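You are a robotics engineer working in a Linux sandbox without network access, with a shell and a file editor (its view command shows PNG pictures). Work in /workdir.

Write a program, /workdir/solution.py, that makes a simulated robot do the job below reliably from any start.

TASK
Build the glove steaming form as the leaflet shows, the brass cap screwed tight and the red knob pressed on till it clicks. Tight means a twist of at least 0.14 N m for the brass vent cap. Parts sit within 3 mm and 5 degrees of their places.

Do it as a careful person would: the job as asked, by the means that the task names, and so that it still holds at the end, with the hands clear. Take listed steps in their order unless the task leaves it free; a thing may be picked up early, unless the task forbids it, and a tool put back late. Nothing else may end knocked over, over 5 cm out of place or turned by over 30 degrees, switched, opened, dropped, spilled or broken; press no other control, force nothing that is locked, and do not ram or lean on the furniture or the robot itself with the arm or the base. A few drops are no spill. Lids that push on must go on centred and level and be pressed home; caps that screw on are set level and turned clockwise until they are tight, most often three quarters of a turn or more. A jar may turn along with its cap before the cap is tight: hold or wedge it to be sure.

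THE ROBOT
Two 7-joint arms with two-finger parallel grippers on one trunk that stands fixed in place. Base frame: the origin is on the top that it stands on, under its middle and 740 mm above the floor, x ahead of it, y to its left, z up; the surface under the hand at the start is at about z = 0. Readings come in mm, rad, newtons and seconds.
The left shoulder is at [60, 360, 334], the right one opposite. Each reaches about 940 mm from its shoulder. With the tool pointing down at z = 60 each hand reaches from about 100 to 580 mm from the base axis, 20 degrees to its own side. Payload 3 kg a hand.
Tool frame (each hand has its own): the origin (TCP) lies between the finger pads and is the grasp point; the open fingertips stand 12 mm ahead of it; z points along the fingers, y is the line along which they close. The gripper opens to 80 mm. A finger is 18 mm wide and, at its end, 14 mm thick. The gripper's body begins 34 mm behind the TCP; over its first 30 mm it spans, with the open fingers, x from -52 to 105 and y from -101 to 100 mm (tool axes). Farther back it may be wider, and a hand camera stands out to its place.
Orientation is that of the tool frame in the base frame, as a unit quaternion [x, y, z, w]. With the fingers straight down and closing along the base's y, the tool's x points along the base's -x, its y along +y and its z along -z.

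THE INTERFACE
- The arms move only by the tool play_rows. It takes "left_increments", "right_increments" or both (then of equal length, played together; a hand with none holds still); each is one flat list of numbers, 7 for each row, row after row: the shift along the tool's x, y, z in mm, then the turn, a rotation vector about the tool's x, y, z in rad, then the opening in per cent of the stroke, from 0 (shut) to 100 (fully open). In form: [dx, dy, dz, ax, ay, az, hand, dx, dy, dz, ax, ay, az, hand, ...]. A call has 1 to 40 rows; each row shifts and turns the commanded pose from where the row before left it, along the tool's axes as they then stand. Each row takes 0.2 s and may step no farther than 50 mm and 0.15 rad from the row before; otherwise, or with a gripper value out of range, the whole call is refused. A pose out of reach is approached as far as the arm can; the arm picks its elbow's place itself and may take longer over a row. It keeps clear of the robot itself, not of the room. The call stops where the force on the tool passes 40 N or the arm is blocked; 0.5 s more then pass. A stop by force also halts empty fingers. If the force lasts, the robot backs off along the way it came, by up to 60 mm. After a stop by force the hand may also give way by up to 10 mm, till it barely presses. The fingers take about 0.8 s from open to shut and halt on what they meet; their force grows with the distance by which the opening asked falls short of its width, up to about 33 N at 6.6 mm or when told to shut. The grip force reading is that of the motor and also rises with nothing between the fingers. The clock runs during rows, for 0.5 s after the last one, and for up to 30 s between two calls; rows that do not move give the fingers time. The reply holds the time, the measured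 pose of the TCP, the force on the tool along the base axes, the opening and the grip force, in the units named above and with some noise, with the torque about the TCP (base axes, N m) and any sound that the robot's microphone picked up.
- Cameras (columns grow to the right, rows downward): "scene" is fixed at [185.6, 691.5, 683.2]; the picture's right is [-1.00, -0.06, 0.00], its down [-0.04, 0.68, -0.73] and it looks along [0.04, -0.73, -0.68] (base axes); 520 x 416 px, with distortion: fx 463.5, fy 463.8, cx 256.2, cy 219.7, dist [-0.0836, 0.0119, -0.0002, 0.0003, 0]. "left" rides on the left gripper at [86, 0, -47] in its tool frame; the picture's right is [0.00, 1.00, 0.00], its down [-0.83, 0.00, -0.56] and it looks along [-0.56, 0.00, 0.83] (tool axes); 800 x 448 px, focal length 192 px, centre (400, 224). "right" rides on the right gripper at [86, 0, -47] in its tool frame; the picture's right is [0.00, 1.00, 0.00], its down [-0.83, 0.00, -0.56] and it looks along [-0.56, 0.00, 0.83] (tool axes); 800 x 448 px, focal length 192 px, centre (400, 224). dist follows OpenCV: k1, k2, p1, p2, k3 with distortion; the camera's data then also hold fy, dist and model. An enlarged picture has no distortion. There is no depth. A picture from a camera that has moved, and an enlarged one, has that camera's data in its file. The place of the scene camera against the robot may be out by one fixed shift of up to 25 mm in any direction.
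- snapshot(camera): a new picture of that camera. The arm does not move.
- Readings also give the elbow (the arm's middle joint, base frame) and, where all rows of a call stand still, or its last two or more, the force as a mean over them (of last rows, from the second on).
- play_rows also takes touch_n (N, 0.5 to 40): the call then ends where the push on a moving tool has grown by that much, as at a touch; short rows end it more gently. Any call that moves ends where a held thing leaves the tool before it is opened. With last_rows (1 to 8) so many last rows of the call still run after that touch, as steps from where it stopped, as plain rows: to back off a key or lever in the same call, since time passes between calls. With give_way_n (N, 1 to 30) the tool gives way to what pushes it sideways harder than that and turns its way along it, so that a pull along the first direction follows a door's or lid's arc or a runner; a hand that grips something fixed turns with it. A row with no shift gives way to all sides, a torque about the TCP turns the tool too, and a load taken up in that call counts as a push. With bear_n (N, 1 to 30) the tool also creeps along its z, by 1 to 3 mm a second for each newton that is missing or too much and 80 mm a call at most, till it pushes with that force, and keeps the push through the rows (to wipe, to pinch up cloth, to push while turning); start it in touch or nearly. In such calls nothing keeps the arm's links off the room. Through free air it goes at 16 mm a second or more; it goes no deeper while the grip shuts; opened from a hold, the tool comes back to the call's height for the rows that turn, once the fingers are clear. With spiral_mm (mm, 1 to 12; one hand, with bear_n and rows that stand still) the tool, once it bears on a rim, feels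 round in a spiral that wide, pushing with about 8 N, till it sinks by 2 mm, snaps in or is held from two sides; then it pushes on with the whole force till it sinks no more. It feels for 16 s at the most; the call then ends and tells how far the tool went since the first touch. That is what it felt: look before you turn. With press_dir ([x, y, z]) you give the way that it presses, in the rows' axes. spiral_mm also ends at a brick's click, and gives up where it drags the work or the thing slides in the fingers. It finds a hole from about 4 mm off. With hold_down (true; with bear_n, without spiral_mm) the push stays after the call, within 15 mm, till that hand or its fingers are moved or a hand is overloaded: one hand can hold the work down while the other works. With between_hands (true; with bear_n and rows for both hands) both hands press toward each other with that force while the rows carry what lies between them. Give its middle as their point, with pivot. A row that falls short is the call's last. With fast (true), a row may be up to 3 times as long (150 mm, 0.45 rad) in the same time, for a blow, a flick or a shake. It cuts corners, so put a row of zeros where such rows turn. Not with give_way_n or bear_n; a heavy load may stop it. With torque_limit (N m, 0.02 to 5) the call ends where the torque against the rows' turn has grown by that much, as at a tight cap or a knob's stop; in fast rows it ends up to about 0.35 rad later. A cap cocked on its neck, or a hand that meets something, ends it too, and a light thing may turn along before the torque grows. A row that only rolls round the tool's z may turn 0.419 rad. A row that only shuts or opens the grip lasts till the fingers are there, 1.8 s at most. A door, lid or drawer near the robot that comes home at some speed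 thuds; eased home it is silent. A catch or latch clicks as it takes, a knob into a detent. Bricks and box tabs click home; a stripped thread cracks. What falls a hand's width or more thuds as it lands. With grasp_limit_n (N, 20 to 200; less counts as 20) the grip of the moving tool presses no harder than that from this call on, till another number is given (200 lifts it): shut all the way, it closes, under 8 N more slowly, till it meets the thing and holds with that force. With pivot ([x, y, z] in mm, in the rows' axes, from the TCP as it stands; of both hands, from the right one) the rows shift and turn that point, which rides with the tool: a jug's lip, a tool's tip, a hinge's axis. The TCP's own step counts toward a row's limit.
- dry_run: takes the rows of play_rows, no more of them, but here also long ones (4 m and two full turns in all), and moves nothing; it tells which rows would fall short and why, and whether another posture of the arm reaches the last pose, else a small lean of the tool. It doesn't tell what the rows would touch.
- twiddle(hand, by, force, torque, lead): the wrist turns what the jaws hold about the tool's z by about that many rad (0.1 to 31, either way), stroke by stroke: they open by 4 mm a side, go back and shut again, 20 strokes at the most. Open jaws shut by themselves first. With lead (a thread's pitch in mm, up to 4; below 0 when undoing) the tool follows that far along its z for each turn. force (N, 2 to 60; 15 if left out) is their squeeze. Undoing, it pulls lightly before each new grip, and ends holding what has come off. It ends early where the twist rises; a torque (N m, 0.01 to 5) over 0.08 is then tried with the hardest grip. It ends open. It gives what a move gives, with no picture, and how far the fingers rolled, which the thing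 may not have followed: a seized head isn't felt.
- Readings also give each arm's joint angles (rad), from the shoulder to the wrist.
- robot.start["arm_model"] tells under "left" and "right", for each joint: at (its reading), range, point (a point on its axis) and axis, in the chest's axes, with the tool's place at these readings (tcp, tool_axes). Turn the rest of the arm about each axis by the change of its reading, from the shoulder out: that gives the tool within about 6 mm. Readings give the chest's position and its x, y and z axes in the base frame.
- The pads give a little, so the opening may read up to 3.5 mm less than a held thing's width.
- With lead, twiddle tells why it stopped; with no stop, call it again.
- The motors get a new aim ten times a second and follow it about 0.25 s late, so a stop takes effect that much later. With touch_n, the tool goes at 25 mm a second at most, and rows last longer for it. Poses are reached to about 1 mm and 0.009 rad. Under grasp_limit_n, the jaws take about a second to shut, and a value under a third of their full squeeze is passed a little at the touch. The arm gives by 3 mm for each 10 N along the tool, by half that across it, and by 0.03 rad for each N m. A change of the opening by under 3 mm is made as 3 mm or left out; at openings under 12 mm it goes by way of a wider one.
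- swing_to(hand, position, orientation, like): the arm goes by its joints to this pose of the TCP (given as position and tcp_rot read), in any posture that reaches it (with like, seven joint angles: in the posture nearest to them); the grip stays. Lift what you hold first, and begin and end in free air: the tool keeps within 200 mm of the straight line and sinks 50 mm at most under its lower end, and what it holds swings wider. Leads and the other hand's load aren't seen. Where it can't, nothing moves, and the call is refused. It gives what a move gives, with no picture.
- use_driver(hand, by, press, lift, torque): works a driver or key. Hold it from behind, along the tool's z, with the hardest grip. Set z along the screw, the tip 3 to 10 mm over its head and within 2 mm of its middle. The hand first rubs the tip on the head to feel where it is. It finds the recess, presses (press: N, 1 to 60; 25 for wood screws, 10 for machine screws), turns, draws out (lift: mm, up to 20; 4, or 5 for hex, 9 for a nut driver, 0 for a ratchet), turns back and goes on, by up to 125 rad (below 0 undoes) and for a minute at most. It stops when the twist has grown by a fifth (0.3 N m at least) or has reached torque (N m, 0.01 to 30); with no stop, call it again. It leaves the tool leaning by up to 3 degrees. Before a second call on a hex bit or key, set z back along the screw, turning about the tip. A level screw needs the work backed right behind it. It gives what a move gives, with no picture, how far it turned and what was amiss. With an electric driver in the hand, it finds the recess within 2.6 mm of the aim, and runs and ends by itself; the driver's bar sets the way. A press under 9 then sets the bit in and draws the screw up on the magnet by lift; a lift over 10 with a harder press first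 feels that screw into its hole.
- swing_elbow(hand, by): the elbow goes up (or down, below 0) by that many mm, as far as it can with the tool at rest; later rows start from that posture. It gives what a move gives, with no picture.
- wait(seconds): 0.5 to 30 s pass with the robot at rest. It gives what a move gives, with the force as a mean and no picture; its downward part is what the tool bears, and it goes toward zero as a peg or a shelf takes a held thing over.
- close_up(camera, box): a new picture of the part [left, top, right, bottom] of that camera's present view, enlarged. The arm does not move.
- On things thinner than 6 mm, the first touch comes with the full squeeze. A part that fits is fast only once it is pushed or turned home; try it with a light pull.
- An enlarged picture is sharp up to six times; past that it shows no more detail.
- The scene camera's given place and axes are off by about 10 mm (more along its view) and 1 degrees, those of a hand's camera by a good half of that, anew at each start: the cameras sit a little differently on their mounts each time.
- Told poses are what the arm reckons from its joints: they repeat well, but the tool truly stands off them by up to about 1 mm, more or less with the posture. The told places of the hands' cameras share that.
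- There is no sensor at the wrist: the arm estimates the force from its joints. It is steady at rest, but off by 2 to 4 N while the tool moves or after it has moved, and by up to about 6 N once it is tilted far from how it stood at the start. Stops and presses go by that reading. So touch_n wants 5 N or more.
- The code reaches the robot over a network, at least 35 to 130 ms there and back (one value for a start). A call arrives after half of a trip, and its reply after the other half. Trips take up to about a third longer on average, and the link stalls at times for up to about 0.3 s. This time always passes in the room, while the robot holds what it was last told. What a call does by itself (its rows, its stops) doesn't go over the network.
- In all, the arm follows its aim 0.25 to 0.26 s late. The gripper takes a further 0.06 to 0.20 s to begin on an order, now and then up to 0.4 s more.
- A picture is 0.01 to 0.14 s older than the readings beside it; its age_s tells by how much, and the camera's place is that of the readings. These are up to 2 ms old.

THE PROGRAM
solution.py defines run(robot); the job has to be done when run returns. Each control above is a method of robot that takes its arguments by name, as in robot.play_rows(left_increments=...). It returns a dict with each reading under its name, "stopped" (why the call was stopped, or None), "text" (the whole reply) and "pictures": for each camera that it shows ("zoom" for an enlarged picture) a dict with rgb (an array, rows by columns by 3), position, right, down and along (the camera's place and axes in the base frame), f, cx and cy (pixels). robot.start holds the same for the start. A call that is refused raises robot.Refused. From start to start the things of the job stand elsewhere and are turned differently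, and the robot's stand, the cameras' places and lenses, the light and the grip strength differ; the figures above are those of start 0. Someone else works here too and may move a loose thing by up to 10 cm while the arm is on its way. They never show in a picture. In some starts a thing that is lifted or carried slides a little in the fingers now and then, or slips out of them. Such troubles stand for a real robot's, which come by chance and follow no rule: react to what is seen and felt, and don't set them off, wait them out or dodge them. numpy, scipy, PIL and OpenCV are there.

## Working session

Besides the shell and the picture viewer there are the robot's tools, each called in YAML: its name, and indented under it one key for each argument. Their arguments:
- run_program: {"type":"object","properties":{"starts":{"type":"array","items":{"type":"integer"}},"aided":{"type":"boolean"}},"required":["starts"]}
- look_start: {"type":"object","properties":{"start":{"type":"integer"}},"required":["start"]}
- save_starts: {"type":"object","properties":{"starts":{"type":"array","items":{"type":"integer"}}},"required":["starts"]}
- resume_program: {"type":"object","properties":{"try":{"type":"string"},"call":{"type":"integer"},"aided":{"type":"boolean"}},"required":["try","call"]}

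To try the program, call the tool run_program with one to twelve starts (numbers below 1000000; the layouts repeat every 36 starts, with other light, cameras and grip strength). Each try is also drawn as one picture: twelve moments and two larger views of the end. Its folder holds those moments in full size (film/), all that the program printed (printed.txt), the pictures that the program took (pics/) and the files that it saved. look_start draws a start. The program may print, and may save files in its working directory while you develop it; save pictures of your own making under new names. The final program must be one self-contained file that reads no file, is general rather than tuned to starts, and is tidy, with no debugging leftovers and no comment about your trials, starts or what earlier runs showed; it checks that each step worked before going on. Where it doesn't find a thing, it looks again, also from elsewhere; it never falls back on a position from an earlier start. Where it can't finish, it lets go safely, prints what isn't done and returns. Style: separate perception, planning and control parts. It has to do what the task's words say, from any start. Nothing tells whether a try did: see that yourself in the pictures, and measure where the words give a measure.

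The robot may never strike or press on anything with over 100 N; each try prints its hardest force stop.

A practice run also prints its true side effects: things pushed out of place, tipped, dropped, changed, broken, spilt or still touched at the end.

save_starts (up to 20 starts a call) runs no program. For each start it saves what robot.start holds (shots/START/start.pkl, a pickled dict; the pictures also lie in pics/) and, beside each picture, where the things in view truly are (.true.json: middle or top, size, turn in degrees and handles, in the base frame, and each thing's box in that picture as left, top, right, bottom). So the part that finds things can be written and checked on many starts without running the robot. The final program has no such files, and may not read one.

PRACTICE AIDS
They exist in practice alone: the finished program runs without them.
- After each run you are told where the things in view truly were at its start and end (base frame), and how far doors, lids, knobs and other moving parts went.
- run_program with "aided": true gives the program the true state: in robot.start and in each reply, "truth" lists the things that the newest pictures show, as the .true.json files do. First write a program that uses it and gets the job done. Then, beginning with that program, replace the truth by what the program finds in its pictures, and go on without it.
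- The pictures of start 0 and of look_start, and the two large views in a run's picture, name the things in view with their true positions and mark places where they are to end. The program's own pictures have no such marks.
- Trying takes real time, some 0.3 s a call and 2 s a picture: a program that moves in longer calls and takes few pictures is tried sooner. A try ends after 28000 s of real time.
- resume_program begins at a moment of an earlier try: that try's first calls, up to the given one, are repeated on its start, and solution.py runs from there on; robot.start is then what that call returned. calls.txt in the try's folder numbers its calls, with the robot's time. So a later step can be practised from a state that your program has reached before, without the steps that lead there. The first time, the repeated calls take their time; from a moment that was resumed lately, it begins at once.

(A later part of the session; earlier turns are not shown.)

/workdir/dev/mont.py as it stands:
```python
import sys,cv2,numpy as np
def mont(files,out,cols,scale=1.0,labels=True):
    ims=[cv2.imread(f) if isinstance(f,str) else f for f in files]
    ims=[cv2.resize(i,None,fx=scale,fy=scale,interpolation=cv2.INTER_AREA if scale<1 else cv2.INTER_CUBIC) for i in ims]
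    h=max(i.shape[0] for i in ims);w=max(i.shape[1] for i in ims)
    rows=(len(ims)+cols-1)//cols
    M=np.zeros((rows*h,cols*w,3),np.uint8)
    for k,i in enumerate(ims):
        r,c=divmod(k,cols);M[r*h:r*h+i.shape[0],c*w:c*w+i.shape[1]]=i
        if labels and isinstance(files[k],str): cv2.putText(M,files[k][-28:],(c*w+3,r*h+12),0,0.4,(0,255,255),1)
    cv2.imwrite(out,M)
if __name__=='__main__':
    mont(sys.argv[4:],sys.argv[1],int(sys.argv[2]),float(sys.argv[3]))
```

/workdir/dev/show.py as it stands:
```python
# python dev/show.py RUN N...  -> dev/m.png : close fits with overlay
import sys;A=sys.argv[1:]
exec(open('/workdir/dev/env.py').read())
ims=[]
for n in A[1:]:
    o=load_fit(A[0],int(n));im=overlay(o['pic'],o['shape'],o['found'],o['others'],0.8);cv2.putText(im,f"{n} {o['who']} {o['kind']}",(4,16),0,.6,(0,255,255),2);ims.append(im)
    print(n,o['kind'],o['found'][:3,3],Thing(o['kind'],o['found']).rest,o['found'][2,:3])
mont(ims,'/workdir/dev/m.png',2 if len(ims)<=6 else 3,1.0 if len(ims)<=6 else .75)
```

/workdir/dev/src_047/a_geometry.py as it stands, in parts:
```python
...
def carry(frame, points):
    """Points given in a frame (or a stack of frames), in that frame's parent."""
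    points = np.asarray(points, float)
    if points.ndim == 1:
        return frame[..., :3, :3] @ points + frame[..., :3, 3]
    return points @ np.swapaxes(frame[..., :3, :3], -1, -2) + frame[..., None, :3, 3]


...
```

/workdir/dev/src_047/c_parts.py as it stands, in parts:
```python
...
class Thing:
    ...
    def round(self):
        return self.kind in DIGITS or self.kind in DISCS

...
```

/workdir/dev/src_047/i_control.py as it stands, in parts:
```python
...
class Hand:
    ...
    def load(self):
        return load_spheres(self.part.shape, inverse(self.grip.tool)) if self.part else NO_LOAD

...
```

run_program:
  starts: [161,159,144,145,146,147,148,149,150,151]

```text
start 161: the program ran to its end; ended at 3079 s after 1609 calls; force stops 0; side effects: none; picture: runs/047_start161/film.png
truly, at the start (base frame, mm): glove form base middle [127.0, -181.0, 49.0], turned 160.0 degrees; cuff block middle [142.0, -13.0, 23.0], turned 98.0 degrees; palm plate middle [317.0, 31.0, 41.0], turned 179.0 degrees; medium finger middle [348.0, -340.0, 46.0], turned -85.0 degrees; long finger middle [331.0, -161.0, 53.0], turned -85.0 degrees; medium finger middle [339.0, -250.0, 46.0], turned -85.0 degrees; short finger middle [339.0, -21.0, 31.0], turned 2.0 degrees; thick thumb middle [339.0, -451.0, 11.0], turned 28.0 degrees; valve knob middle [391.0, -87.0, 9.0], turned -37.0 degrees; brass vent cap middle [444.0, -280.0, 8.0], turned -5.0 degrees; banded glove pair middle [582.0, -485.0, 30.0], turned -91.0 degrees; banded glove pair middle [577.0, -478.0, 10.0], turned -97.0 degrees; banded glove pair middle [590.0, -329.0, 30.0], turned -86.0 degrees; banded glove pair middle [591.0, -330.0, 10.0], turned -84.0 degrees; leaflet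 middle [545.0, 366.0, 133.0], turned -99.0 degrees; finger rack middle [339.0, -250.0, 11.0], turned -85.0 degrees
truly, at the end (base frame, mm): glove form base middle [127.0, -181.0, 49.0], turned 160.0 degrees; cuff block middle [109.0, -227.0, 47.0], turned 160.0 degrees; palm plate middle [317.0, 31.0, 41.0], turned 179.0 degrees; medium finger middle [348.0, -340.0, 46.0], turned -85.0 degrees; long finger middle [331.0, -161.0, 53.0], turned -85.0 degrees; medium finger middle [339.0, -250.0, 46.0], turned -85.0 degrees; thick thumb middle [339.0, -451.0, 11.0], turned 28.0 degrees; valve knob middle [205.0, -167.0, 41.0], turned -56.0 degrees; brass vent cap middle [77.0, -119.0, 38.0], turned -57.0 degrees
the left hand was stopped: stopped in row 5 (left hand): the / the left arm does not get to where it is wanted. / Stopped: the palm does not get to its place. Not done: palm, thumb, short finger, medium finger, medium finger, long finger.

start 159: the program ran to its end; ended at 1073 s after 636 calls; force stops 0; side effects: none; picture: runs/047_start159/film.png
truly, at the start (base frame, mm): glove form base middle [261.0, -157.0, 49.0], turned 16.0 degrees; cuff block middle [161.0, 10.0, 23.0], turned -89.0 degrees; palm plate middle [346.0, 110.0, 41.0], turned -99.0 degrees; medium finger middle [338.0, -476.0, 46.0], turned -62.0 degrees; long finger middle [254.0, -317.0, 53.0], turned -62.0 degrees; medium finger middle [296.0, -396.0, 46.0], turned -62.0 degrees; short finger middle [248.0, -615.0, 31.0], turned -39.0 degrees; thick thumb middle [453.0, -262.0, 11.0], turned -87.0 degrees; valve knob middle [152.0, -582.0, 9.0], turned 28.0 degrees; brass vent cap middle [176.0, -365.0, 8.0], turned 137.0 degrees; leaflet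 middle [577.0, 158.0, 133.0], turned -91.0 degrees; finger rack middle [296.0, -396.0, 11.0], turned -62.0 degrees; banded glove pair middle [590.0, -529.0, 30.0], turned -86.0 degrees; banded glove pair middle [591.0, -530.0, 10.0], turned -84.0 degrees
truly, at the end (base frame, mm): glove form base middle [261.0, -157.0, 49.0], turned 16.0 degrees; cuff block middle [248.0, -109.0, 47.0], turned 16.0 degrees; palm plate middle [235.0, -112.0, 110.0], turned 16.0 degrees; medium finger middle [219.0, -117.0, 175.0], turned 77.0 degrees; long finger middle [238.0, -112.0, 182.0], turned -93.0 degrees; medium finger middle [257.0, -106.0, 175.0], turned -53.0 degrees; short finger middle [277.0, -101.0, 166.0], turned 65.0 degrees; thick thumb middle [196.0, -124.0, 128.0], turned -119.0 degrees; valve knob middle [207.0, -214.0, 41.0], turned 117.0 degrees; brass vent cap middle [337.0, -177.0, 38.0], turned 121.0 degrees
the left arm does not get to where it is wanted. / the right arm does not get to where it is wanted. / the cap slid in the fingers. / no long finger was found. / The form is built.

start 144: the program ran to its end; ended at 691 s after 451 calls; force stops 0; side effects: none; picture: runs/047_start144/film.png
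truly, at the start (base frame, mm): glove form base middle [295.0, -100.0, 49.0], turned -90.0 degrees; cuff block middle [191.0, 151.0, 23.0], turned -142.0 degrees; palm plate middle [140.0, -7.0, 41.0], turned -130.0 degrees; medium finger middle [347.0, -454.0, 46.0], turned -94.0 degrees; long finger middle [361.0, -274.0, 53.0], turned -94.0 degrees; medium finger middle [354.0, -364.0, 46.0], turned -94.0 degrees; short finger middle [443.0, -549.0, 31.0], turned -54.0 degrees; thick thumb middle [444.0, -173.0, 11.0], turned 97.0 degrees; valve knob middle [229.0, -409.0, 9.0], turned 34.0 degrees; brass vent cap middle [150.0, -432.0, 8.0], turned -171.0 degrees; leaflet middle [529.0, 196.0, 133.0], turned -102.0 degrees; finger rack middle [354.0, -364.0, 11.0], turned -94.0 degrees; banded glove pair middle [590.0, -429.0, 30.0], turned -86.0 degrees; banded glove pair middle [591.0, -430.0, 10.0], turned -84.0 degrees; banded glove pair middle [582.0, -585.0, 30.0], turned -91.0 degrees; banded glove pair middle [577.0, -578.0, 10.0], turned -97.0 degrees
truly, at the end (base frame, mm): glove form base middle [295.0, -100.0, 49.0], turned -90.0 degrees; cuff block middle [345.0, -100.0, 47.0], turned -90.0 degrees; palm plate middle [345.0, -88.0, 110.0], turned -90.0 degrees; medium finger middle [345.0, -70.0, 175.0], turned -45.0 degrees; long finger middle [344.0, -90.0, 182.0], turned -15.0 degrees; medium finger middle [344.0, -111.0, 175.0], turned -1.0 degrees; short finger middle [344.0, -130.0, 166.0], turned 21.0 degrees; thick thumb middle [345.0, -46.0, 128.0], turned -15.0 degrees; valve knob middle [255.0, -32.0, 41.0], turned 33.0 degrees; brass vent cap middle [255.0, -168.0, 38.0], turned -37.0 degrees
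The form is built.

start 145: the program ran to its end; ended at 1227 s after 874 calls; force stops 0; side effects: none; picture: runs/047_start145/film.png
truly, at the start (base frame, mm): glove form base middle [203.0, 101.0, 49.0], turned 179.0 degrees; cuff block middle [242.0, 379.0, 23.0], turned 70.0 degrees; palm plate middle [186.0, 259.0, 41.0], turned 153.0 degrees; medium finger middle [410.0, -333.0, 46.0], turned -93.0 degrees; long finger middle [419.0, -153.0, 53.0], turned -93.0 degrees; medium finger middle [415.0, -243.0, 46.0], turned -93.0 degrees; short finger middle [329.0, 58.0, 31.0], turned 28.0 degrees; thick thumb middle [322.0, -58.0, 11.0], turned -55.0 degrees; valve knob middle [427.0, 58.0, 9.0], turned 149.0 degrees; brass vent cap middle [309.0, -195.0, 8.0], turned -11.0 degrees; leaflet middle [455.0, 410.0, 133.0], turned -98.0 degrees; banded glove pair middle [590.0, -279.0, 30.0], turned -86.0 degrees; banded glove pair middle [582.0, -436.0, 30.0], turned -91.0 degrees; banded glove pair middle [591.0, -281.0, 10.0], turned -84.0 degrees; banded glove pair middle [577.0, -429.0, 10.0], turned -97.0 degrees; finger rack middle [415.0, -243.0, 11.0], turned -93.0 degrees
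truly, at the end (base frame, mm): glove form base middle [202.0, 101.0, 49.0], turned 179.0 degrees; cuff block middle [202.0, 50.0, 47.0], turned 178.0 degrees; palm plate middle [214.0, 50.0, 110.0], turned 179.0 degrees; medium finger middle [231.0, 50.0, 175.0], turned -167.0 degrees; long finger middle [211.0, 50.0, 182.0], turned -76.0 degrees; medium finger middle [191.0, 51.0, 175.0], turned -45.0 degrees; short finger middle [171.0, 51.0, 166.0], turned 12.0 degrees; thick thumb middle [255.0, 50.0, 128.0], turned 89.0 degrees; valve knob middle [271.0, 139.0, 41.0], turned -151.0 degrees; brass vent cap middle [135.0, 142.0, 38.0], turned 3.0 degrees
the left arm was stopped: stopped (left hand): the held thin / the palm slid in the fingers. / the palm slid in the fingers. / the palm slid in the fingers. / the palm slid in the fingers. / the palm slid in the fingers. / the palm slid in the fingers. / the palm slid in the fingers. / the palm slid in the fingers. / the palm slid in the fingers. / the palm slid in the fingers. / the palm slid in the fingers. / the palm slid in the fingers. / the palm slid in the fingers. / the palm slid in the fingers. / the palm slid in the fingers. / the palm slid in the fingers. / the palm slid in the fingers. / the thumb is not where it was. / The form is built.

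start 146: the program ran to its end; ended at 618 s after 409 calls; force stops 0; side effects: none; picture: runs/047_start146/film.png
truly, at the start (base frame, mm): glove form base middle [347.0, 234.0, 49.0], turned 85.0 degrees; cuff block middle [341.0, -9.0, 23.0], turned -116.0 degrees; palm plate middle [135.0, 65.0, 41.0], turned 7.0 degrees; medium finger middle [360.0, -340.0, 46.0], turned -89.0 degrees; long finger middle [356.0, -160.0, 53.0], turned -89.0 degrees; medium finger middle [358.0, -250.0, 46.0], turned -89.0 degrees; short finger middle [411.0, -91.0, 31.0], turned 45.0 degrees; thick thumb middle [258.0, -157.0, 11.0], turned 45.0 degrees; valve knob middle [262.0, -256.0, 9.0], turned 103.0 degrees; brass vent cap middle [502.0, -70.0, 8.0], turned 139.0 degrees; banded glove pair middle [590.0, -329.0, 30.0], turned -86.0 degrees; banded glove pair middle [591.0, -331.0, 10.0], turned -84.0 degrees; leaflet middle [576.0, 361.0, 133.0], turned -96.0 degrees; finger rack middle [358.0, -250.0, 11.0], turned -89.0 degrees; banded glove pair middle [582.0, -486.0, 30.0], turned -91.0 degrees; banded glove pair middle [577.0, -479.0, 10.0], turned -97.0 degrees
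truly, at the end (base frame, mm): glove form base middle [347.0, 234.0, 49.0], turned 85.0 degrees; cuff block middle [297.0, 239.0, 47.0], turned 85.0 degrees; palm plate middle [296.0, 226.0, 110.0], turned 85.0 degrees; medium finger middle [295.0, 209.0, 175.0], turned -139.0 degrees; long finger middle [296.0, 229.0, 182.0], turned 144.0 degrees; medium finger middle [298.0, 249.0, 175.0], turned 167.0 degrees; short finger middle [300.0, 269.0, 166.0], turned 7.0 degrees; thick thumb middle [292.0, 185.0, 128.0], turned 179.0 degrees; valve knob middle [380.0, 163.0, 41.0], turned 67.0 degrees; brass vent cap middle [392.0, 298.0, 38.0], turned -118.0 degrees
The form is built.

start 147: the program ran to its end; ended at 645 s after 410 calls; force stops 0; side effects: none; picture: runs/047_start147/film.png
truly, at the start (base frame, mm): glove form base middle [300.0, 57.0, 49.0], turned 172.0 degrees; cuff block middle [77.0, 102.0, 23.0], turned -179.0 degrees; palm plate middle [341.0, 312.0, 41.0], turned 100.0 degrees; medium finger middle [364.0, -322.0, 46.0], turned -83.0 degrees; long finger middle [341.0, -144.0, 53.0], turned -83.0 degrees; medium finger middle [352.0, -233.0, 46.0], turned -83.0 degrees; short finger middle [275.0, -74.0, 31.0], turned -93.0 degrees; thick thumb middle [139.0, 6.0, 11.0], turned -61.0 degrees; brass vent cap middle [155.0, -91.0, 8.0], turned 137.0 degrees; leaflet middle [542.0, 246.0, 133.0], turned -83.0 degrees; banded glove pair middle [540.0, -279.0, 30.0], turned -86.0 degrees; banded glove pair middle [541.0, -281.0, 10.0], turned -84.0 degrees; banded glove pair middle [532.0, -436.0, 30.0], turned -91.0 degrees; finger rack middle [352.0, -233.0, 11.0], turned -83.0 degrees; banded glove pair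 middle [527.0, -428.0, 10.0], turned -97.0 degrees
truly, at the end (base frame, mm): glove form base middle [299.0, 56.0, 49.0], turned 172.0 degrees; cuff block middle [292.0, 7.0, 47.0], turned 172.0 degrees; palm plate middle [304.0, 5.0, 110.0], turned 171.0 degrees; medium finger middle [322.0, 2.0, 175.0], turned -30.0 degrees; long finger middle [302.0, 5.0, 182.0], turned -129.0 degrees; medium finger middle [282.0, 8.0, 175.0], turned -22.0 degrees; short finger middle [262.0, 11.0, 166.0], turned -57.0 degrees; thick thumb middle [346.0, -1.0, 128.0], turned -113.0 degrees; valve knob middle [373.0, 86.0, 41.0], turned -148.0 degrees; brass vent cap middle [238.0, 106.0, 38.0], turned 144.0 degrees
The form is built.

start 148: the program ran to its end; ended at 682 s after 449 calls; force stops 0; side effects: none; picture: runs/047_start148/film.png
truly, at the start (base frame, mm): glove form base middle [307.0, 149.0, 49.0], turned -79.0 degrees; cuff block middle [205.0, 309.0, 23.0], turned -31.0 degrees; medium finger middle [439.0, -213.0, 46.0], turned -91.0 degrees; long finger middle [442.0, -33.0, 53.0], turned -91.0 degrees; medium finger middle [441.0, -123.0, 46.0], turned -91.0 degrees; short finger middle [287.0, -114.0, 31.0], turned 78.0 degrees; thick thumb middle [322.0, -52.0, 11.0], turned -153.0 degrees; valve knob middle [480.0, 32.0, 9.0], turned 106.0 degrees; brass vent cap middle [195.0, -351.0, 8.0], turned -117.0 degrees; leaflet middle [575.0, 334.0, 133.0], turned -92.0 degrees; finger rack middle [441.0, -123.0, 11.0], turned -91.0 degrees; banded glove pair middle [590.0, -229.0, 30.0], turned -86.0 degrees; banded glove pair middle [591.0, -231.0, 10.0], turned -84.0 degrees; banded glove pair middle [582.0, -386.0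, 30.0], turned -91.0 degrees; banded glove pair middle [577.0, -379.0, 10.0], turned -97.0 degrees
truly, at the end (base frame, mm): glove form base middle [307.0, 149.0, 49.0], turned -79.0 degrees; cuff block middle [356.0, 159.0, 47.0], turned -79.0 degrees; palm plate middle [353.0, 171.0, 110.0], turned -79.0 degrees; medium finger middle [357.0, 149.0, 175.0], turned -78.0 degrees; long finger middle [354.0, 169.0, 182.0], turned -63.0 degrees; medium finger middle [350.0, 189.0, 175.0], turned -66.0 degrees; short finger middle [361.0, 129.0, 166.0], turned 149.0 degrees; thick thumb middle [345.0, 212.0, 128.0], turned -8.0 degrees; valve knob middle [255.0, 209.0, 41.0], turned 136.0 degrees
the right hand was stopped: stopped in row 4 (right hand): t / The form is built.

start 149: the program ran to its end; ended at 665 s after 448 calls; force stops 0; side effects: none; picture: runs/047_start149/film.png
truly, at the start (base frame, mm): glove form base middle [331.0, 200.0, 49.0], turned -46.0 degrees; cuff block middle [269.0, 369.0, 23.0], turned -29.0 degrees; palm plate middle [163.0, 105.0, 41.0], turned -81.0 degrees; medium finger middle [342.0, -201.0, 46.0], turned -87.0 degrees; long finger middle [333.0, -21.0, 53.0], turned -87.0 degrees; medium finger middle [337.0, -111.0, 46.0], turned -87.0 degrees; short finger middle [415.0, -250.0, 31.0], turned 79.0 degrees; thick thumb middle [405.0, -156.0, 11.0], turned 169.0 degrees; valve knob middle [181.0, -271.0, 9.0], turned -81.0 degrees; brass vent cap middle [232.0, 16.0, 8.0], turned -101.0 degrees; leaflet middle [572.0, 293.0, 133.0], turned -92.0 degrees; banded glove pair middle [590.0, -229.0, 30.0], turned -86.0 degrees; banded glove pair middle [591.0, -230.0, 10.0], turned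 -84.0 degrees; banded glove pair middle [582.0, -385.0, 30.0], turned -91.0 degrees; banded glove pair middle [577.0, -378.0, 10.0], turned -97.0 degrees; finger rack middle [337.0, -111.0, 11.0], turned -87.0 degrees
truly, at the end (base frame, mm): glove form base middle [331.0, 200.0, 49.0], turned -46.0 degrees; cuff block middle [367.0, 235.0, 47.0], turned -46.0 degrees; palm plate middle [358.0, 244.0, 110.0], turned -47.0 degrees; medium finger middle [346.0, 257.0, 175.0], turned -154.0 degrees; long finger middle [360.0, 242.0, 182.0], turned -63.0 degrees; medium finger middle [374.0, 227.0, 175.0], turned 161.0 degrees; short finger middle [388.0, 213.0, 166.0], turned 77.0 degrees; thick thumb middle [330.0, 274.0, 128.0], turned 63.0 degrees; valve knob middle [255.0, 221.0, 41.0], turned 142.0 degrees; brass vent cap middle [349.0, 123.0, 38.0], turned -162.0 degrees
The form is built.

start 150: the program ran to its end; ended at 590 s after 392 calls; force stops 0; side effects: none; picture: runs/047_start150/film.png
truly, at the start (base frame, mm): glove form base middle [251.0, -26.0, 49.0], turned 155.0 degrees; cuff block middle [90.0, 137.0, 23.0], turned -156.0 degrees; palm plate middle [402.0, 127.0, 41.0], turned -15.0 degrees; medium finger middle [273.0, -358.0, 46.0], turned -102.0 degrees; long finger middle [309.0, -181.0, 53.0], turned -102.0 degrees; medium finger middle [291.0, -269.0, 46.0], turned -102.0 degrees; short finger middle [186.0, -164.0, 31.0], turned -149.0 degrees; thick thumb middle [455.0, -34.0, 11.0], turned 122.0 degrees; valve knob middle [413.0, -362.0, 9.0], turned 168.0 degrees; brass vent cap middle [337.0, -443.0, 8.0], turned 106.0 degrees; banded glove pair middle [590.0, -379.0, 30.0], turned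 -86.0 degrees; banded glove pair middle [582.0, -535.0, 30.0], turned -91.0 degrees; banded glove pair middle [591.0, -380.0, 10.0], turned -84.0 degrees; banded glove pair middle [577.0, -528.0, 10.0], turned -97.0 degrees; leaflet middle [606.0, 237.0, 133.0], turned -91.0 degrees; finger rack middle [291.0, -269.0, 11.0], turned -102.0 degrees
truly, at the end (base frame, mm): glove form base middle [251.0, -25.0, 49.0], turned 155.0 degrees; cuff block middle [230.0, -71.0, 47.0], turned 155.0 degrees; palm plate middle [241.0, -76.0, 110.0], turned 155.0 degrees; medium finger middle [258.0, -84.0, 175.0], turned -175.0 degrees; long finger middle [239.0, -75.0, 182.0], turned -85.0 degrees; medium finger middle [221.0, -67.0, 175.0], turned -146.0 degrees; short finger middle [203.0, -58.0, 166.0], turned -68.0 degrees; thick thumb middle [279.0, -94.0, 128.0], turned -115.0 degrees; valve knob middle [330.0, -18.0, 41.0], turned -141.0 degrees; brass vent cap middle [206.0, 39.0, 38.0], turned 171.0 degrees
The form is built.

start 151: the program ran to its end; ended at 693 s after 458 calls; force stops 0; side effects: none; picture: runs/047_start151/film.png
truly, at the start (base frame, mm): glove form base middle [233.0, 78.0, 49.0], turned -92.0 degrees; cuff block middle [59.0, 197.0, 23.0], turned 149.0 degrees; palm plate middle [256.0, 276.0, 41.0], turned 69.0 degrees; medium finger middle [439.0, -177.0, 46.0], turned -78.0 degrees; long finger middle [401.0, -1.0, 53.0], turned -78.0 degrees; medium finger middle [420.0, -89.0, 46.0], turned -78.0 degrees; short finger middle [388.0, 162.0, 31.0], turned 40.0 degrees; thick thumb middle [217.0, -326.0, 11.0], turned -42.0 degrees; valve knob middle [347.0, -318.0, 9.0], turned -127.0 degrees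; brass vent cap middle [259.0, -111.0, 8.0], turned 156.0 degrees; leaflet middle [520.0, 410.0, 133.0], turned -86.0 degrees; banded glove pair middle [590.0, -229.0, 30.0], turned -86.0 degrees; banded glove pair middle [591.0, -231.0, 10.0], turned -84.0 degrees; finger rack middle [420.0, -89.0, 11.0], turned -78.0 degrees; banded glove pair middle [582.0, -386.0, 30.0], turned -91.0 degrees; banded glove pair middle [577.0, -379.0, 10.0], turned -97.0 degrees
truly, at the end (base frame, mm): glove form base middle [233.0, 78.0, 49.0], turned -92.0 degrees; cuff block middle [283.0, 77.0, 47.0], turned -92.0 degrees; palm plate middle [283.0, 89.0, 110.0], turned -92.0 degrees; medium finger middle [283.0, 107.0, 175.0], turned -15.0 degrees; long finger middle [282.0, 87.0, 182.0], turned -76.0 degrees; medium finger middle [282.0, 66.0, 175.0], turned 150.0 degrees; short finger middle [282.0, 47.0, 166.0], turned -67.0 degrees; thick thumb middle [284.0, 131.0, 128.0], turned 0.0 degrees; valve knob middle [195.0, 147.0, 41.0], turned 156.0 degrees; brass vent cap middle [191.0, 12.0, 38.0], turned 109.0 degrees
The form is built.
```

```bash
cd /workdir; cat /tmp/sim2.txt | cut -c1-90 | grep -v "^[0-9]* ok [0-9]*s *$"; grep -v "^    #\|calibrate\| survey\|  REF\|  OFF" runs/047_start161/log.txt | sed 's/t=[0-9]*\.\.//; s/cpu [0-9.]* //; s/  */ /g; s/plan == //; s/final //' | cut -c1-150 | sed -n '1,62p' | tr '\n' '|'
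```

```text
23 ok 22s thu>r90:5 
24 ok 25s thur90:9 
25 ok 53s thu>l75*:7 
26 ok 157s thu>l90:13 
27 ok 17s cufr15:7 
28 ok 34s thu>l110*:8 thu>r60:3 
30 ok 23s thu>l60*:8 
31 ok 25s thu>l60*:10 
33 ok 18s capl-30*:7 thur60*:6 
34 ok 38s thu>l75:5 
35 ok 50s med>r-52:4 thu>r-75*:8 
24 cap left tilt 0 cost 1.9 True|65 grasp True w=27.4|84 lower proud 4.7|tw0.03 #6 form 0.6 0.4 0.2 0.0 0.0 -0.1 s0.98 n40|87 see_seated cap 4.3|tw0.00 t=350 l [ 77. -120. 46.] F=[0.5, 0.6, 0.1] w=42.3 heard=None the twist at the wrist rose to the torque asked for|tw0.38 357 screw |358 see_seated cap -0.4|358 knob left tilt 0 cost 0.5 True|374 grasp True w=31.1|389 lower proud 0.6| t=406 l [ 206. -167. 63.] F=[0.3, 1.7, 1.0] w=0.0 heard='snap' stopped in row 23 (left hand): the force on the tool changed by as much as was asked; |407 press 0.3 True|407 cuff left tilt 45 cost 3.3 False|423 grasp True w=33.3| t=424 l [142. -15. 102.] F=[-0.7, -0.9, -1.1] w=0.0 heard=None stopped in row 5 (left hand): the held thing left the tool; the commanded pose is now |Trying again: the left hand was stopped: stopped in row 5 (left hand): the held thing left the tool; the commanded pose is now the measured one.|442 cuff right tilt 45 cost 4.3 False|479 grasp True w=33.3|494 lower proud 0.8|496 set_aside |496 cuff left tilt 60 cost 6.5 True|518 grasp True w=63.8|546 lower proud 0.1|550 see_seated cuff -0.2|550 base left tilt -52 cost 10.4 False|593 grasp False w=80.1|593 base left tilt -52 cost 10.4 False|636 grasp True w=0.0|645 slide |666 base left tilt -52 cost 10.0 False|720 grasp True w=0.0|730 slide |751 base left tilt -52 cost 9.9 False|805 grasp True w=0.0|814 slide |834 base left tilt -52 cost 9.9 False|886 grasp True w=0.0|895 slide |915 base left tilt -52 cost 9.9 False|970 grasp True w=0.0|979 slide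 |999 base left tilt -52 cost 10.0 False|1053 grasp True w=0.0|1062 slide |1083 base left tilt -52 cost 9.9 False|1140 grasp True w=0.0|1149 slide |1171 base left tilt -52 cost 10.0 False|1224 grasp True w=0.0|1233 slide |1254 base left tilt -52 cost 10.0 False|1308 grasp True w=0.0|1317 slide |1337 base left tilt -52 cost 10.0 False|1387 grasp True w=0.0|1396 slide |1416 base left tilt -52 cost 10.0 False|1471 grasp True w=0.0|1480 slide |1501 base left tilt -52 cost 10.0 False|1554 grasp True w=0.0|
```

```bash
cd /workdir; sed -n '/plan == palm/,$p' runs/047_start145/log.txt | grep -v "calibrate\| survey\|  REF\|  OFF" | sed 's/t=[0-9]*\.\.//; s/cpu [0-9.]* //; s/  */ /g; s/plan == //; s/final //' | cut -c1-100 | sed -n '1,42p' | tr '\n' '|'
```

```text
535 palm right tilt -30 cost 3.2 True| #41 loose -0.4 0.4 0.3 0.0 0.0 0.1 s0.86 n103|558 grasp True w=24.1| #42 held -0.5 0.1 0.1 0.3 -0.2 -0.0 s0.70 n40| #43 held -2.1 -0.1 -6.5 0.1 -12.3 0.1 s0.75 n50| #44 form 0.7 -0.1 0.1 0.0 -0.0 -0.1 s0.82 n159| #45 held 0.0 -0.1 -0.0 -0.1 0.1 0.2 s0.77 n51| #46 held -0.5 -0.1 -0.7 -0.1 -0.6 -0.1 s0.79 n52| #47 form -0.1 0.0 0.1 0.0 -0.0 0.1 s0.72 n125| #48 held -0.3 0.1 0.1 -0.1 0.0 0.1 s0.77 n51|Trying again: the palm slid in the fingers.| #49 held -0.1 0.1 -0.0 -0.0 -0.0 -0.0 s0.75 n50| #50 held 0.1 -0.0 -0.0 0.0 0.0 -0.0 s0.76 n51| #51 form -0.3 0.1 0.1 0.0 -0.0 0.0 s0.68 n115| #52 held -0.3 0.1 -0.3 0.0 -0.1 -0.0 s0.78 n53|Trying again: the palm slid in the fingers.| #53 held 0.1 -0.0 -0.1 0.1 -0.0 -0.0 s0.76 n51| #54 held -0.0 0.1 0.0 0.0 0.1 0.0 s0.75 n50| #55 form 0.5 -0.1 -0.1 0.0 -0.0 -0.1 s0.75 n125| #56 held -0.2 -0.0 -0.2 0.0 -0.2 -0.0 s0.79 n53|Trying again: the palm slid in the fingers.| #57 held 0.5 -0.2 -0.5 -0.1 -0.2 -0.0 s0.59 n39| #58 held 0.3 -0.2 -0.0 0.1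 0.0 -0.0 s0.74 n51| #59 held -0.1 0.0 -0.1 -0.3 0.0 0.2 s0.76 n50| #60 held 0.1 -0.0 0.2 0.0 0.1 0.1 s0.64 n42|Trying again: the palm slid in the fingers.| #61 held 0.1 -0.0 -0.0 0.0 0.1 0.0 s0.66 n44| #62 held 0.0 -0.0 -0.0 0.0 0.0 0.0 s0.68 n45| #63 held -0.0 -0.0 -0.0 -0.0 0.0 0.0 s0.70 n46| #64 held 0.2 -0.0 0.1 0.1 0.1 -0.0 s0.66 n44|Trying again: the palm slid in the fingers.| #65 held 0.1 -0.0 -0.0 -0.0 0.0 0.0 s0.64 n43| #66 held 0.0 -0.0 -0.0 0.0 0.0 0.0 s0.67 n45| #67 held -0.1 -0.0 0.0 -0.0 0.0 0.0 s0.68 n45| #68 held -0.5 -0.0 -0.8 0.1 -0.5 -0.2 s0.83 n57|Trying again: the palm slid in the fingers.| #69 held 0.1 -0.1 -0.0 0.0 0.0 -0.0 s0.69 n47| #70 held 0.8 0.1 -0.3 -0.1 -0.0 0.0 s0.68 n46| #71 held -4.0 -0.2 1.4 0.1 0.2 -0.2 s0.75 n50| #72 held 0.1 -0.0 0.1 -0.1 -0.0 0.0 s0.72 n49|Trying again: the palm slid in the fingers.| #73 held -0.2 -0.1 0.3 -0.4 0.1 0.1 s0.72 n52|
```

```bash
cd /workdir; sed -n '/plan == palm/,$p' runs/047_start145/log.txt | grep -v "calibrate\|  REF\|  OFF\|^    #" | sed 's/cpu [0-9.]* //; s/  */ /g; s/plan == //; s/final //; s/Trying again: the palm slid in the fingers./SLID/' | cut -c1-70 | sed -n '1,44p' | tr '\n' '|'; echo; awk '$0 ~ /./' runs/047_start145/calls.txt | sed -n '300,322p' | cut -c1-200
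```

```text
t=535..535 palm right tilt -30 cost 3.2 True|t=535..558 grasp True w=24.1|SLID|SLID|SLID|t=583..600 survey |SLID|SLID|SLID|t=637..661 survey |SLID|SLID|SLID|t=700..720 survey |SLID|SLID|SLID|t=758..779 survey |SLID|SLID|SLID|t=820..840 survey |SLID|SLID|t=880..890 lower proud -1.4|t=878..892 set_aside |t=892..892 palm left tilt 15 cost 3.2 True|t=892..908 grasp False w=79.5|t=908..908 palm left tilt 15 cost 2.5 True|t=908..920 grasp True w=24.1|t=925..937 lower proud 0.3|t=940..941 see_seated palm 0.4|t=941..941 thumb lying left tilt 60* cost 8.7 False|t=941..973 grasp True w=20.5|t=982..990 lower proud -0.7|t=974..992 set_aside |t=992..992 thumb right tilt 0 cost 1.1 True|Trying again: the thumb is not where it was.|t=1008..1024 survey |t=1024..1024 thumb lying left tilt -75 cost 3.0 True|tw0.02 t=1024..1051 grasp True w=20.8|t=1058..1071 lower proud 0.1|t=1073..1075 see_seated thumb -0.3|t=1075..1075 short finger left tilt 30 cost 1.4 True|
300 564.0 s close_up
301 565.6 s swing_to
302 565.6 s close_up
303 566.0 s close_up
304 566.3 s dry_run
305 567.1 s play_rows
306 569.1 s play_rows
307 569.2 s close_up
308 570.2 s play_rows
309 570.3 s close_up
310 571.5 s swing_to
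311 571.6 s close_up
312 572.0 s close_up
313 572.2 s dry_run
314 573.0 s play_rows
315 575.0 s play_rows
316 575.0 s close_up
317 576.1 s play_rows
318 576.2 s close_up
319 577.4 s swing_to
320 577.5 s close_up
321 577.9 s close_up
322 578.1 s dry_run
```

```bash
cd /workdir; export OMP_NUM_THREADS=1 OPENBLAS_NUM_THREADS=1; cat > /tmp/t.py <<'E'
exec(open('/workdir/dev/env.py').read())
for n in (46,48,50,52,56,60,64,68,72,76,80,84,88,92,96):
    o=pickle.load(open(f'/workdir/runs/047_start145/s{n:03d}.pkl','rb'));T=o['pic']['tool'];print(n,o['who'],'tcp',T[:3,3].round(1),'z',T[:3,2],'part',o['found'][:3,3].round(1),o['found'][:3,2],'cam',carry(T,(95,0,-48.5)).round())
E
python /tmp/t.py; python dev/show.py 047_start145 48 52 68 84 >/dev/null
```

```text
46 see_held tcp [207.6  50.9 193.9] z [-0.3   0.   -0.95] part [201.3  51.2 133.1] [0.01 0.   1.  ] cam [313.  50. 212.]
48 see_held tcp [209.   50.3 167.3] z [-0.28  0.01 -0.96] part [203.4  50.7 106.3] [-0.01 -0.    1.  ] cam [314.  49. 187.]
50 see_held tcp [208.1  50.8 193.2] z [-0.29  0.   -0.96] part [202.2  51.2 132.3] [-0. -0.  1.] cam [313.  50. 212.]
52 see_held tcp [208.7  51.  166.7] z [-0.28  0.   -0.96] part [202.6  51.3 106.1] [-0.  0.  1.] cam [314.  50. 186.]
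56 see_held tcp [209.   50.1 166.6] z [-0.29  0.01 -0.96] part [202.6  50.5 106.3] [0. 0. 1.] cam [314.  48. 186.]
60 see_held tcp [ 235.4 -139.5   74.9] z [ 0.28  0.   -0.96] part [ 240.7 -140.    14.9] [ 0. -0.  1.] cam [ 131. -141.   95.]
64 see_held tcp [ 234.5 -139.5   74.7] z [ 0.28  0.   -0.96] part [ 239.7 -140.2   14.5] [ 0. -0.  1.] cam [ 130. -141.   94.]
68 see_held tcp [ 234.4 -139.3   74.4] z [ 0.28  0.   -0.96] part [ 240.3 -140.3   15.2] [-0.01  0.    1.  ] cam [ 130. -141.   94.]
72 see_held tcp [ 231.2 -139.    74.8] z [ 0.28  0.   -0.96] part [ 239.7 -140.    15.3] [0. 0. 1.] cam [ 127. -140.   95.]
76 see_held tcp [ 232.1 -139.1   74.3] z [ 0.28 -0.01 -0.96] part [ 240.7 -140.2   14.8] [-0.  0.  1.] cam [ 127. -140.   94.]
80 see_held tcp [ 231.2 -139.4   74.2] z [ 0.28  0.01 -0.96] part [ 239.2 -140.6   14. ] [0.01 0.   1.  ] cam [ 126. -142.   94.]
84 see_held tcp [ 232.5 -138.3   73.7] z [ 0.28 -0.   -0.96] part [ 240.3 -139.8   13. ] [0.01 0.01 1.  ] cam [ 128. -141.   94.]
88 see_held tcp [ 231.1 -138.7   73. ] z [ 0.29  0.01 -0.96] part [ 239.3 -140.    12.1] [ 0. -0.  1.] cam [ 126. -142.   92.]
92 see_held tcp [ 232.1 -139.    72.1] z [ 0.29  0.01 -0.96] part [ 239.9 -140.2   10.6] [ 0.01 -0.    1.  ] cam [ 127. -142.   91.]
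96 see_held tcp [ 233.9 -138.3   71.9] z [ 0.3   0.   -0.95] part [ 239.5 -140.1   10.1] [0. 0. 1.] cam [ 129. -142.   90.]
```

View /workdir/dev/m.png

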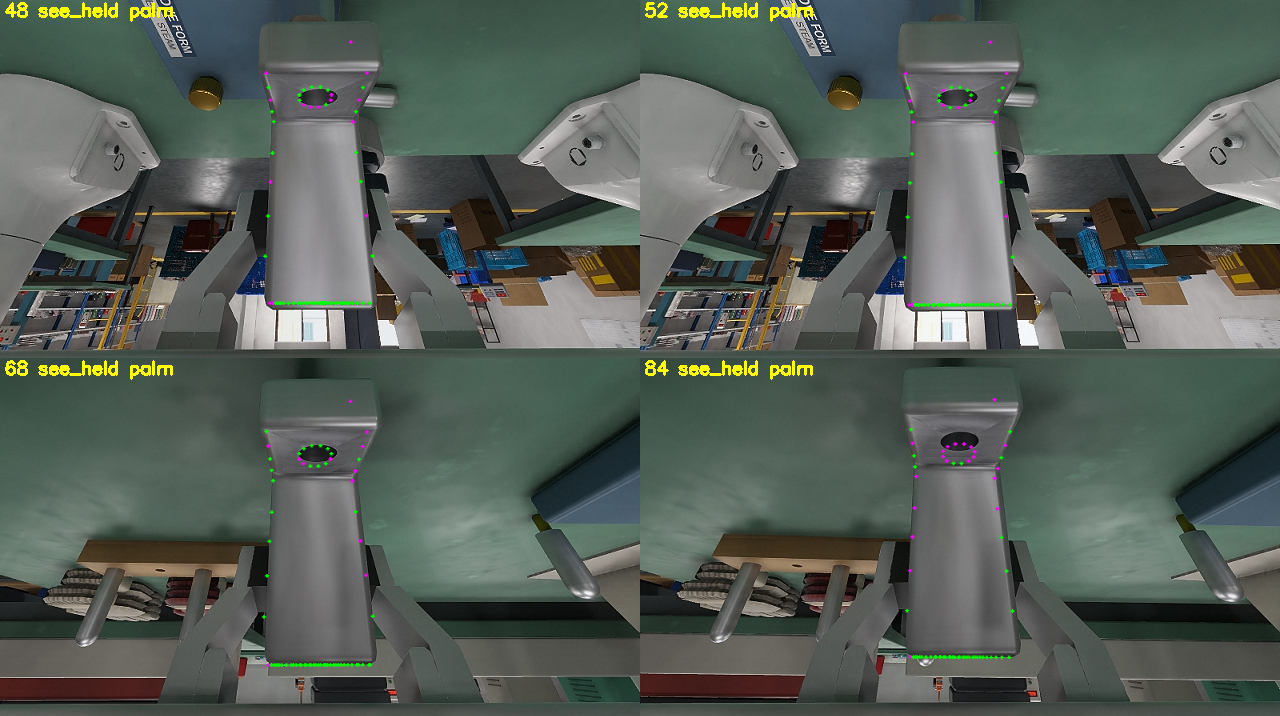

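```bash
cd /workdir; wc -l src/*.py; ls dev | head -100
```

```text
    92 src/a_geometry.py
   123 src/b_shapes.py
   198 src/c_parts.py
   322 src/d_vision.py
   312 src/e_world.py
   109 src/f_kinematics.py
   237 src/g_room.py
   524 src/h_grasps.py
   191 src/i_control.py
   423 src/j_job.py
  2531 total
__pycache__
base_cam.pkl
base_tcp.pkl
bundle.py
cal.pkl
env.py
fits.py
hooks.py
l1.png
l2.png
last.sh
lay.py
lib.py
log.sh
m.png
m1.png
m2.png
mont.py
mount_left.pkl
mount_right.pkl
p_drop.py
p_tip.py
resume.py
show.py
sim.py
simall.sh
simdrop.py
solution_037.py
src_033
src_041
src_044
src_047
st.pkl
stub.py
sub.py
sv.py
t0.py
t1.py
t_base.py
t_cal.py
t_cal2.py
t_cal3.py
t_cal4.py
t_cal5.py
t_draw.py
t_fing.py
t_g.py
t_gs.py
t_gs2.py
t_hold.py
t_hunt.py
t_hunt.sh
t_kin.py
t_lf.py
t_ov.py
t_ov2.py
t_ov3.py
t_parts.py
t_plan.py
t_plan2.py
t_rng.py
t_self.py
t_sv0.py
t_up.py
top.py
topdrop.py
tri.py
truth.py
why.py
why2.py
whydrop.py
whyreal.py
whyshove.py
whytip.py
xp.py
```

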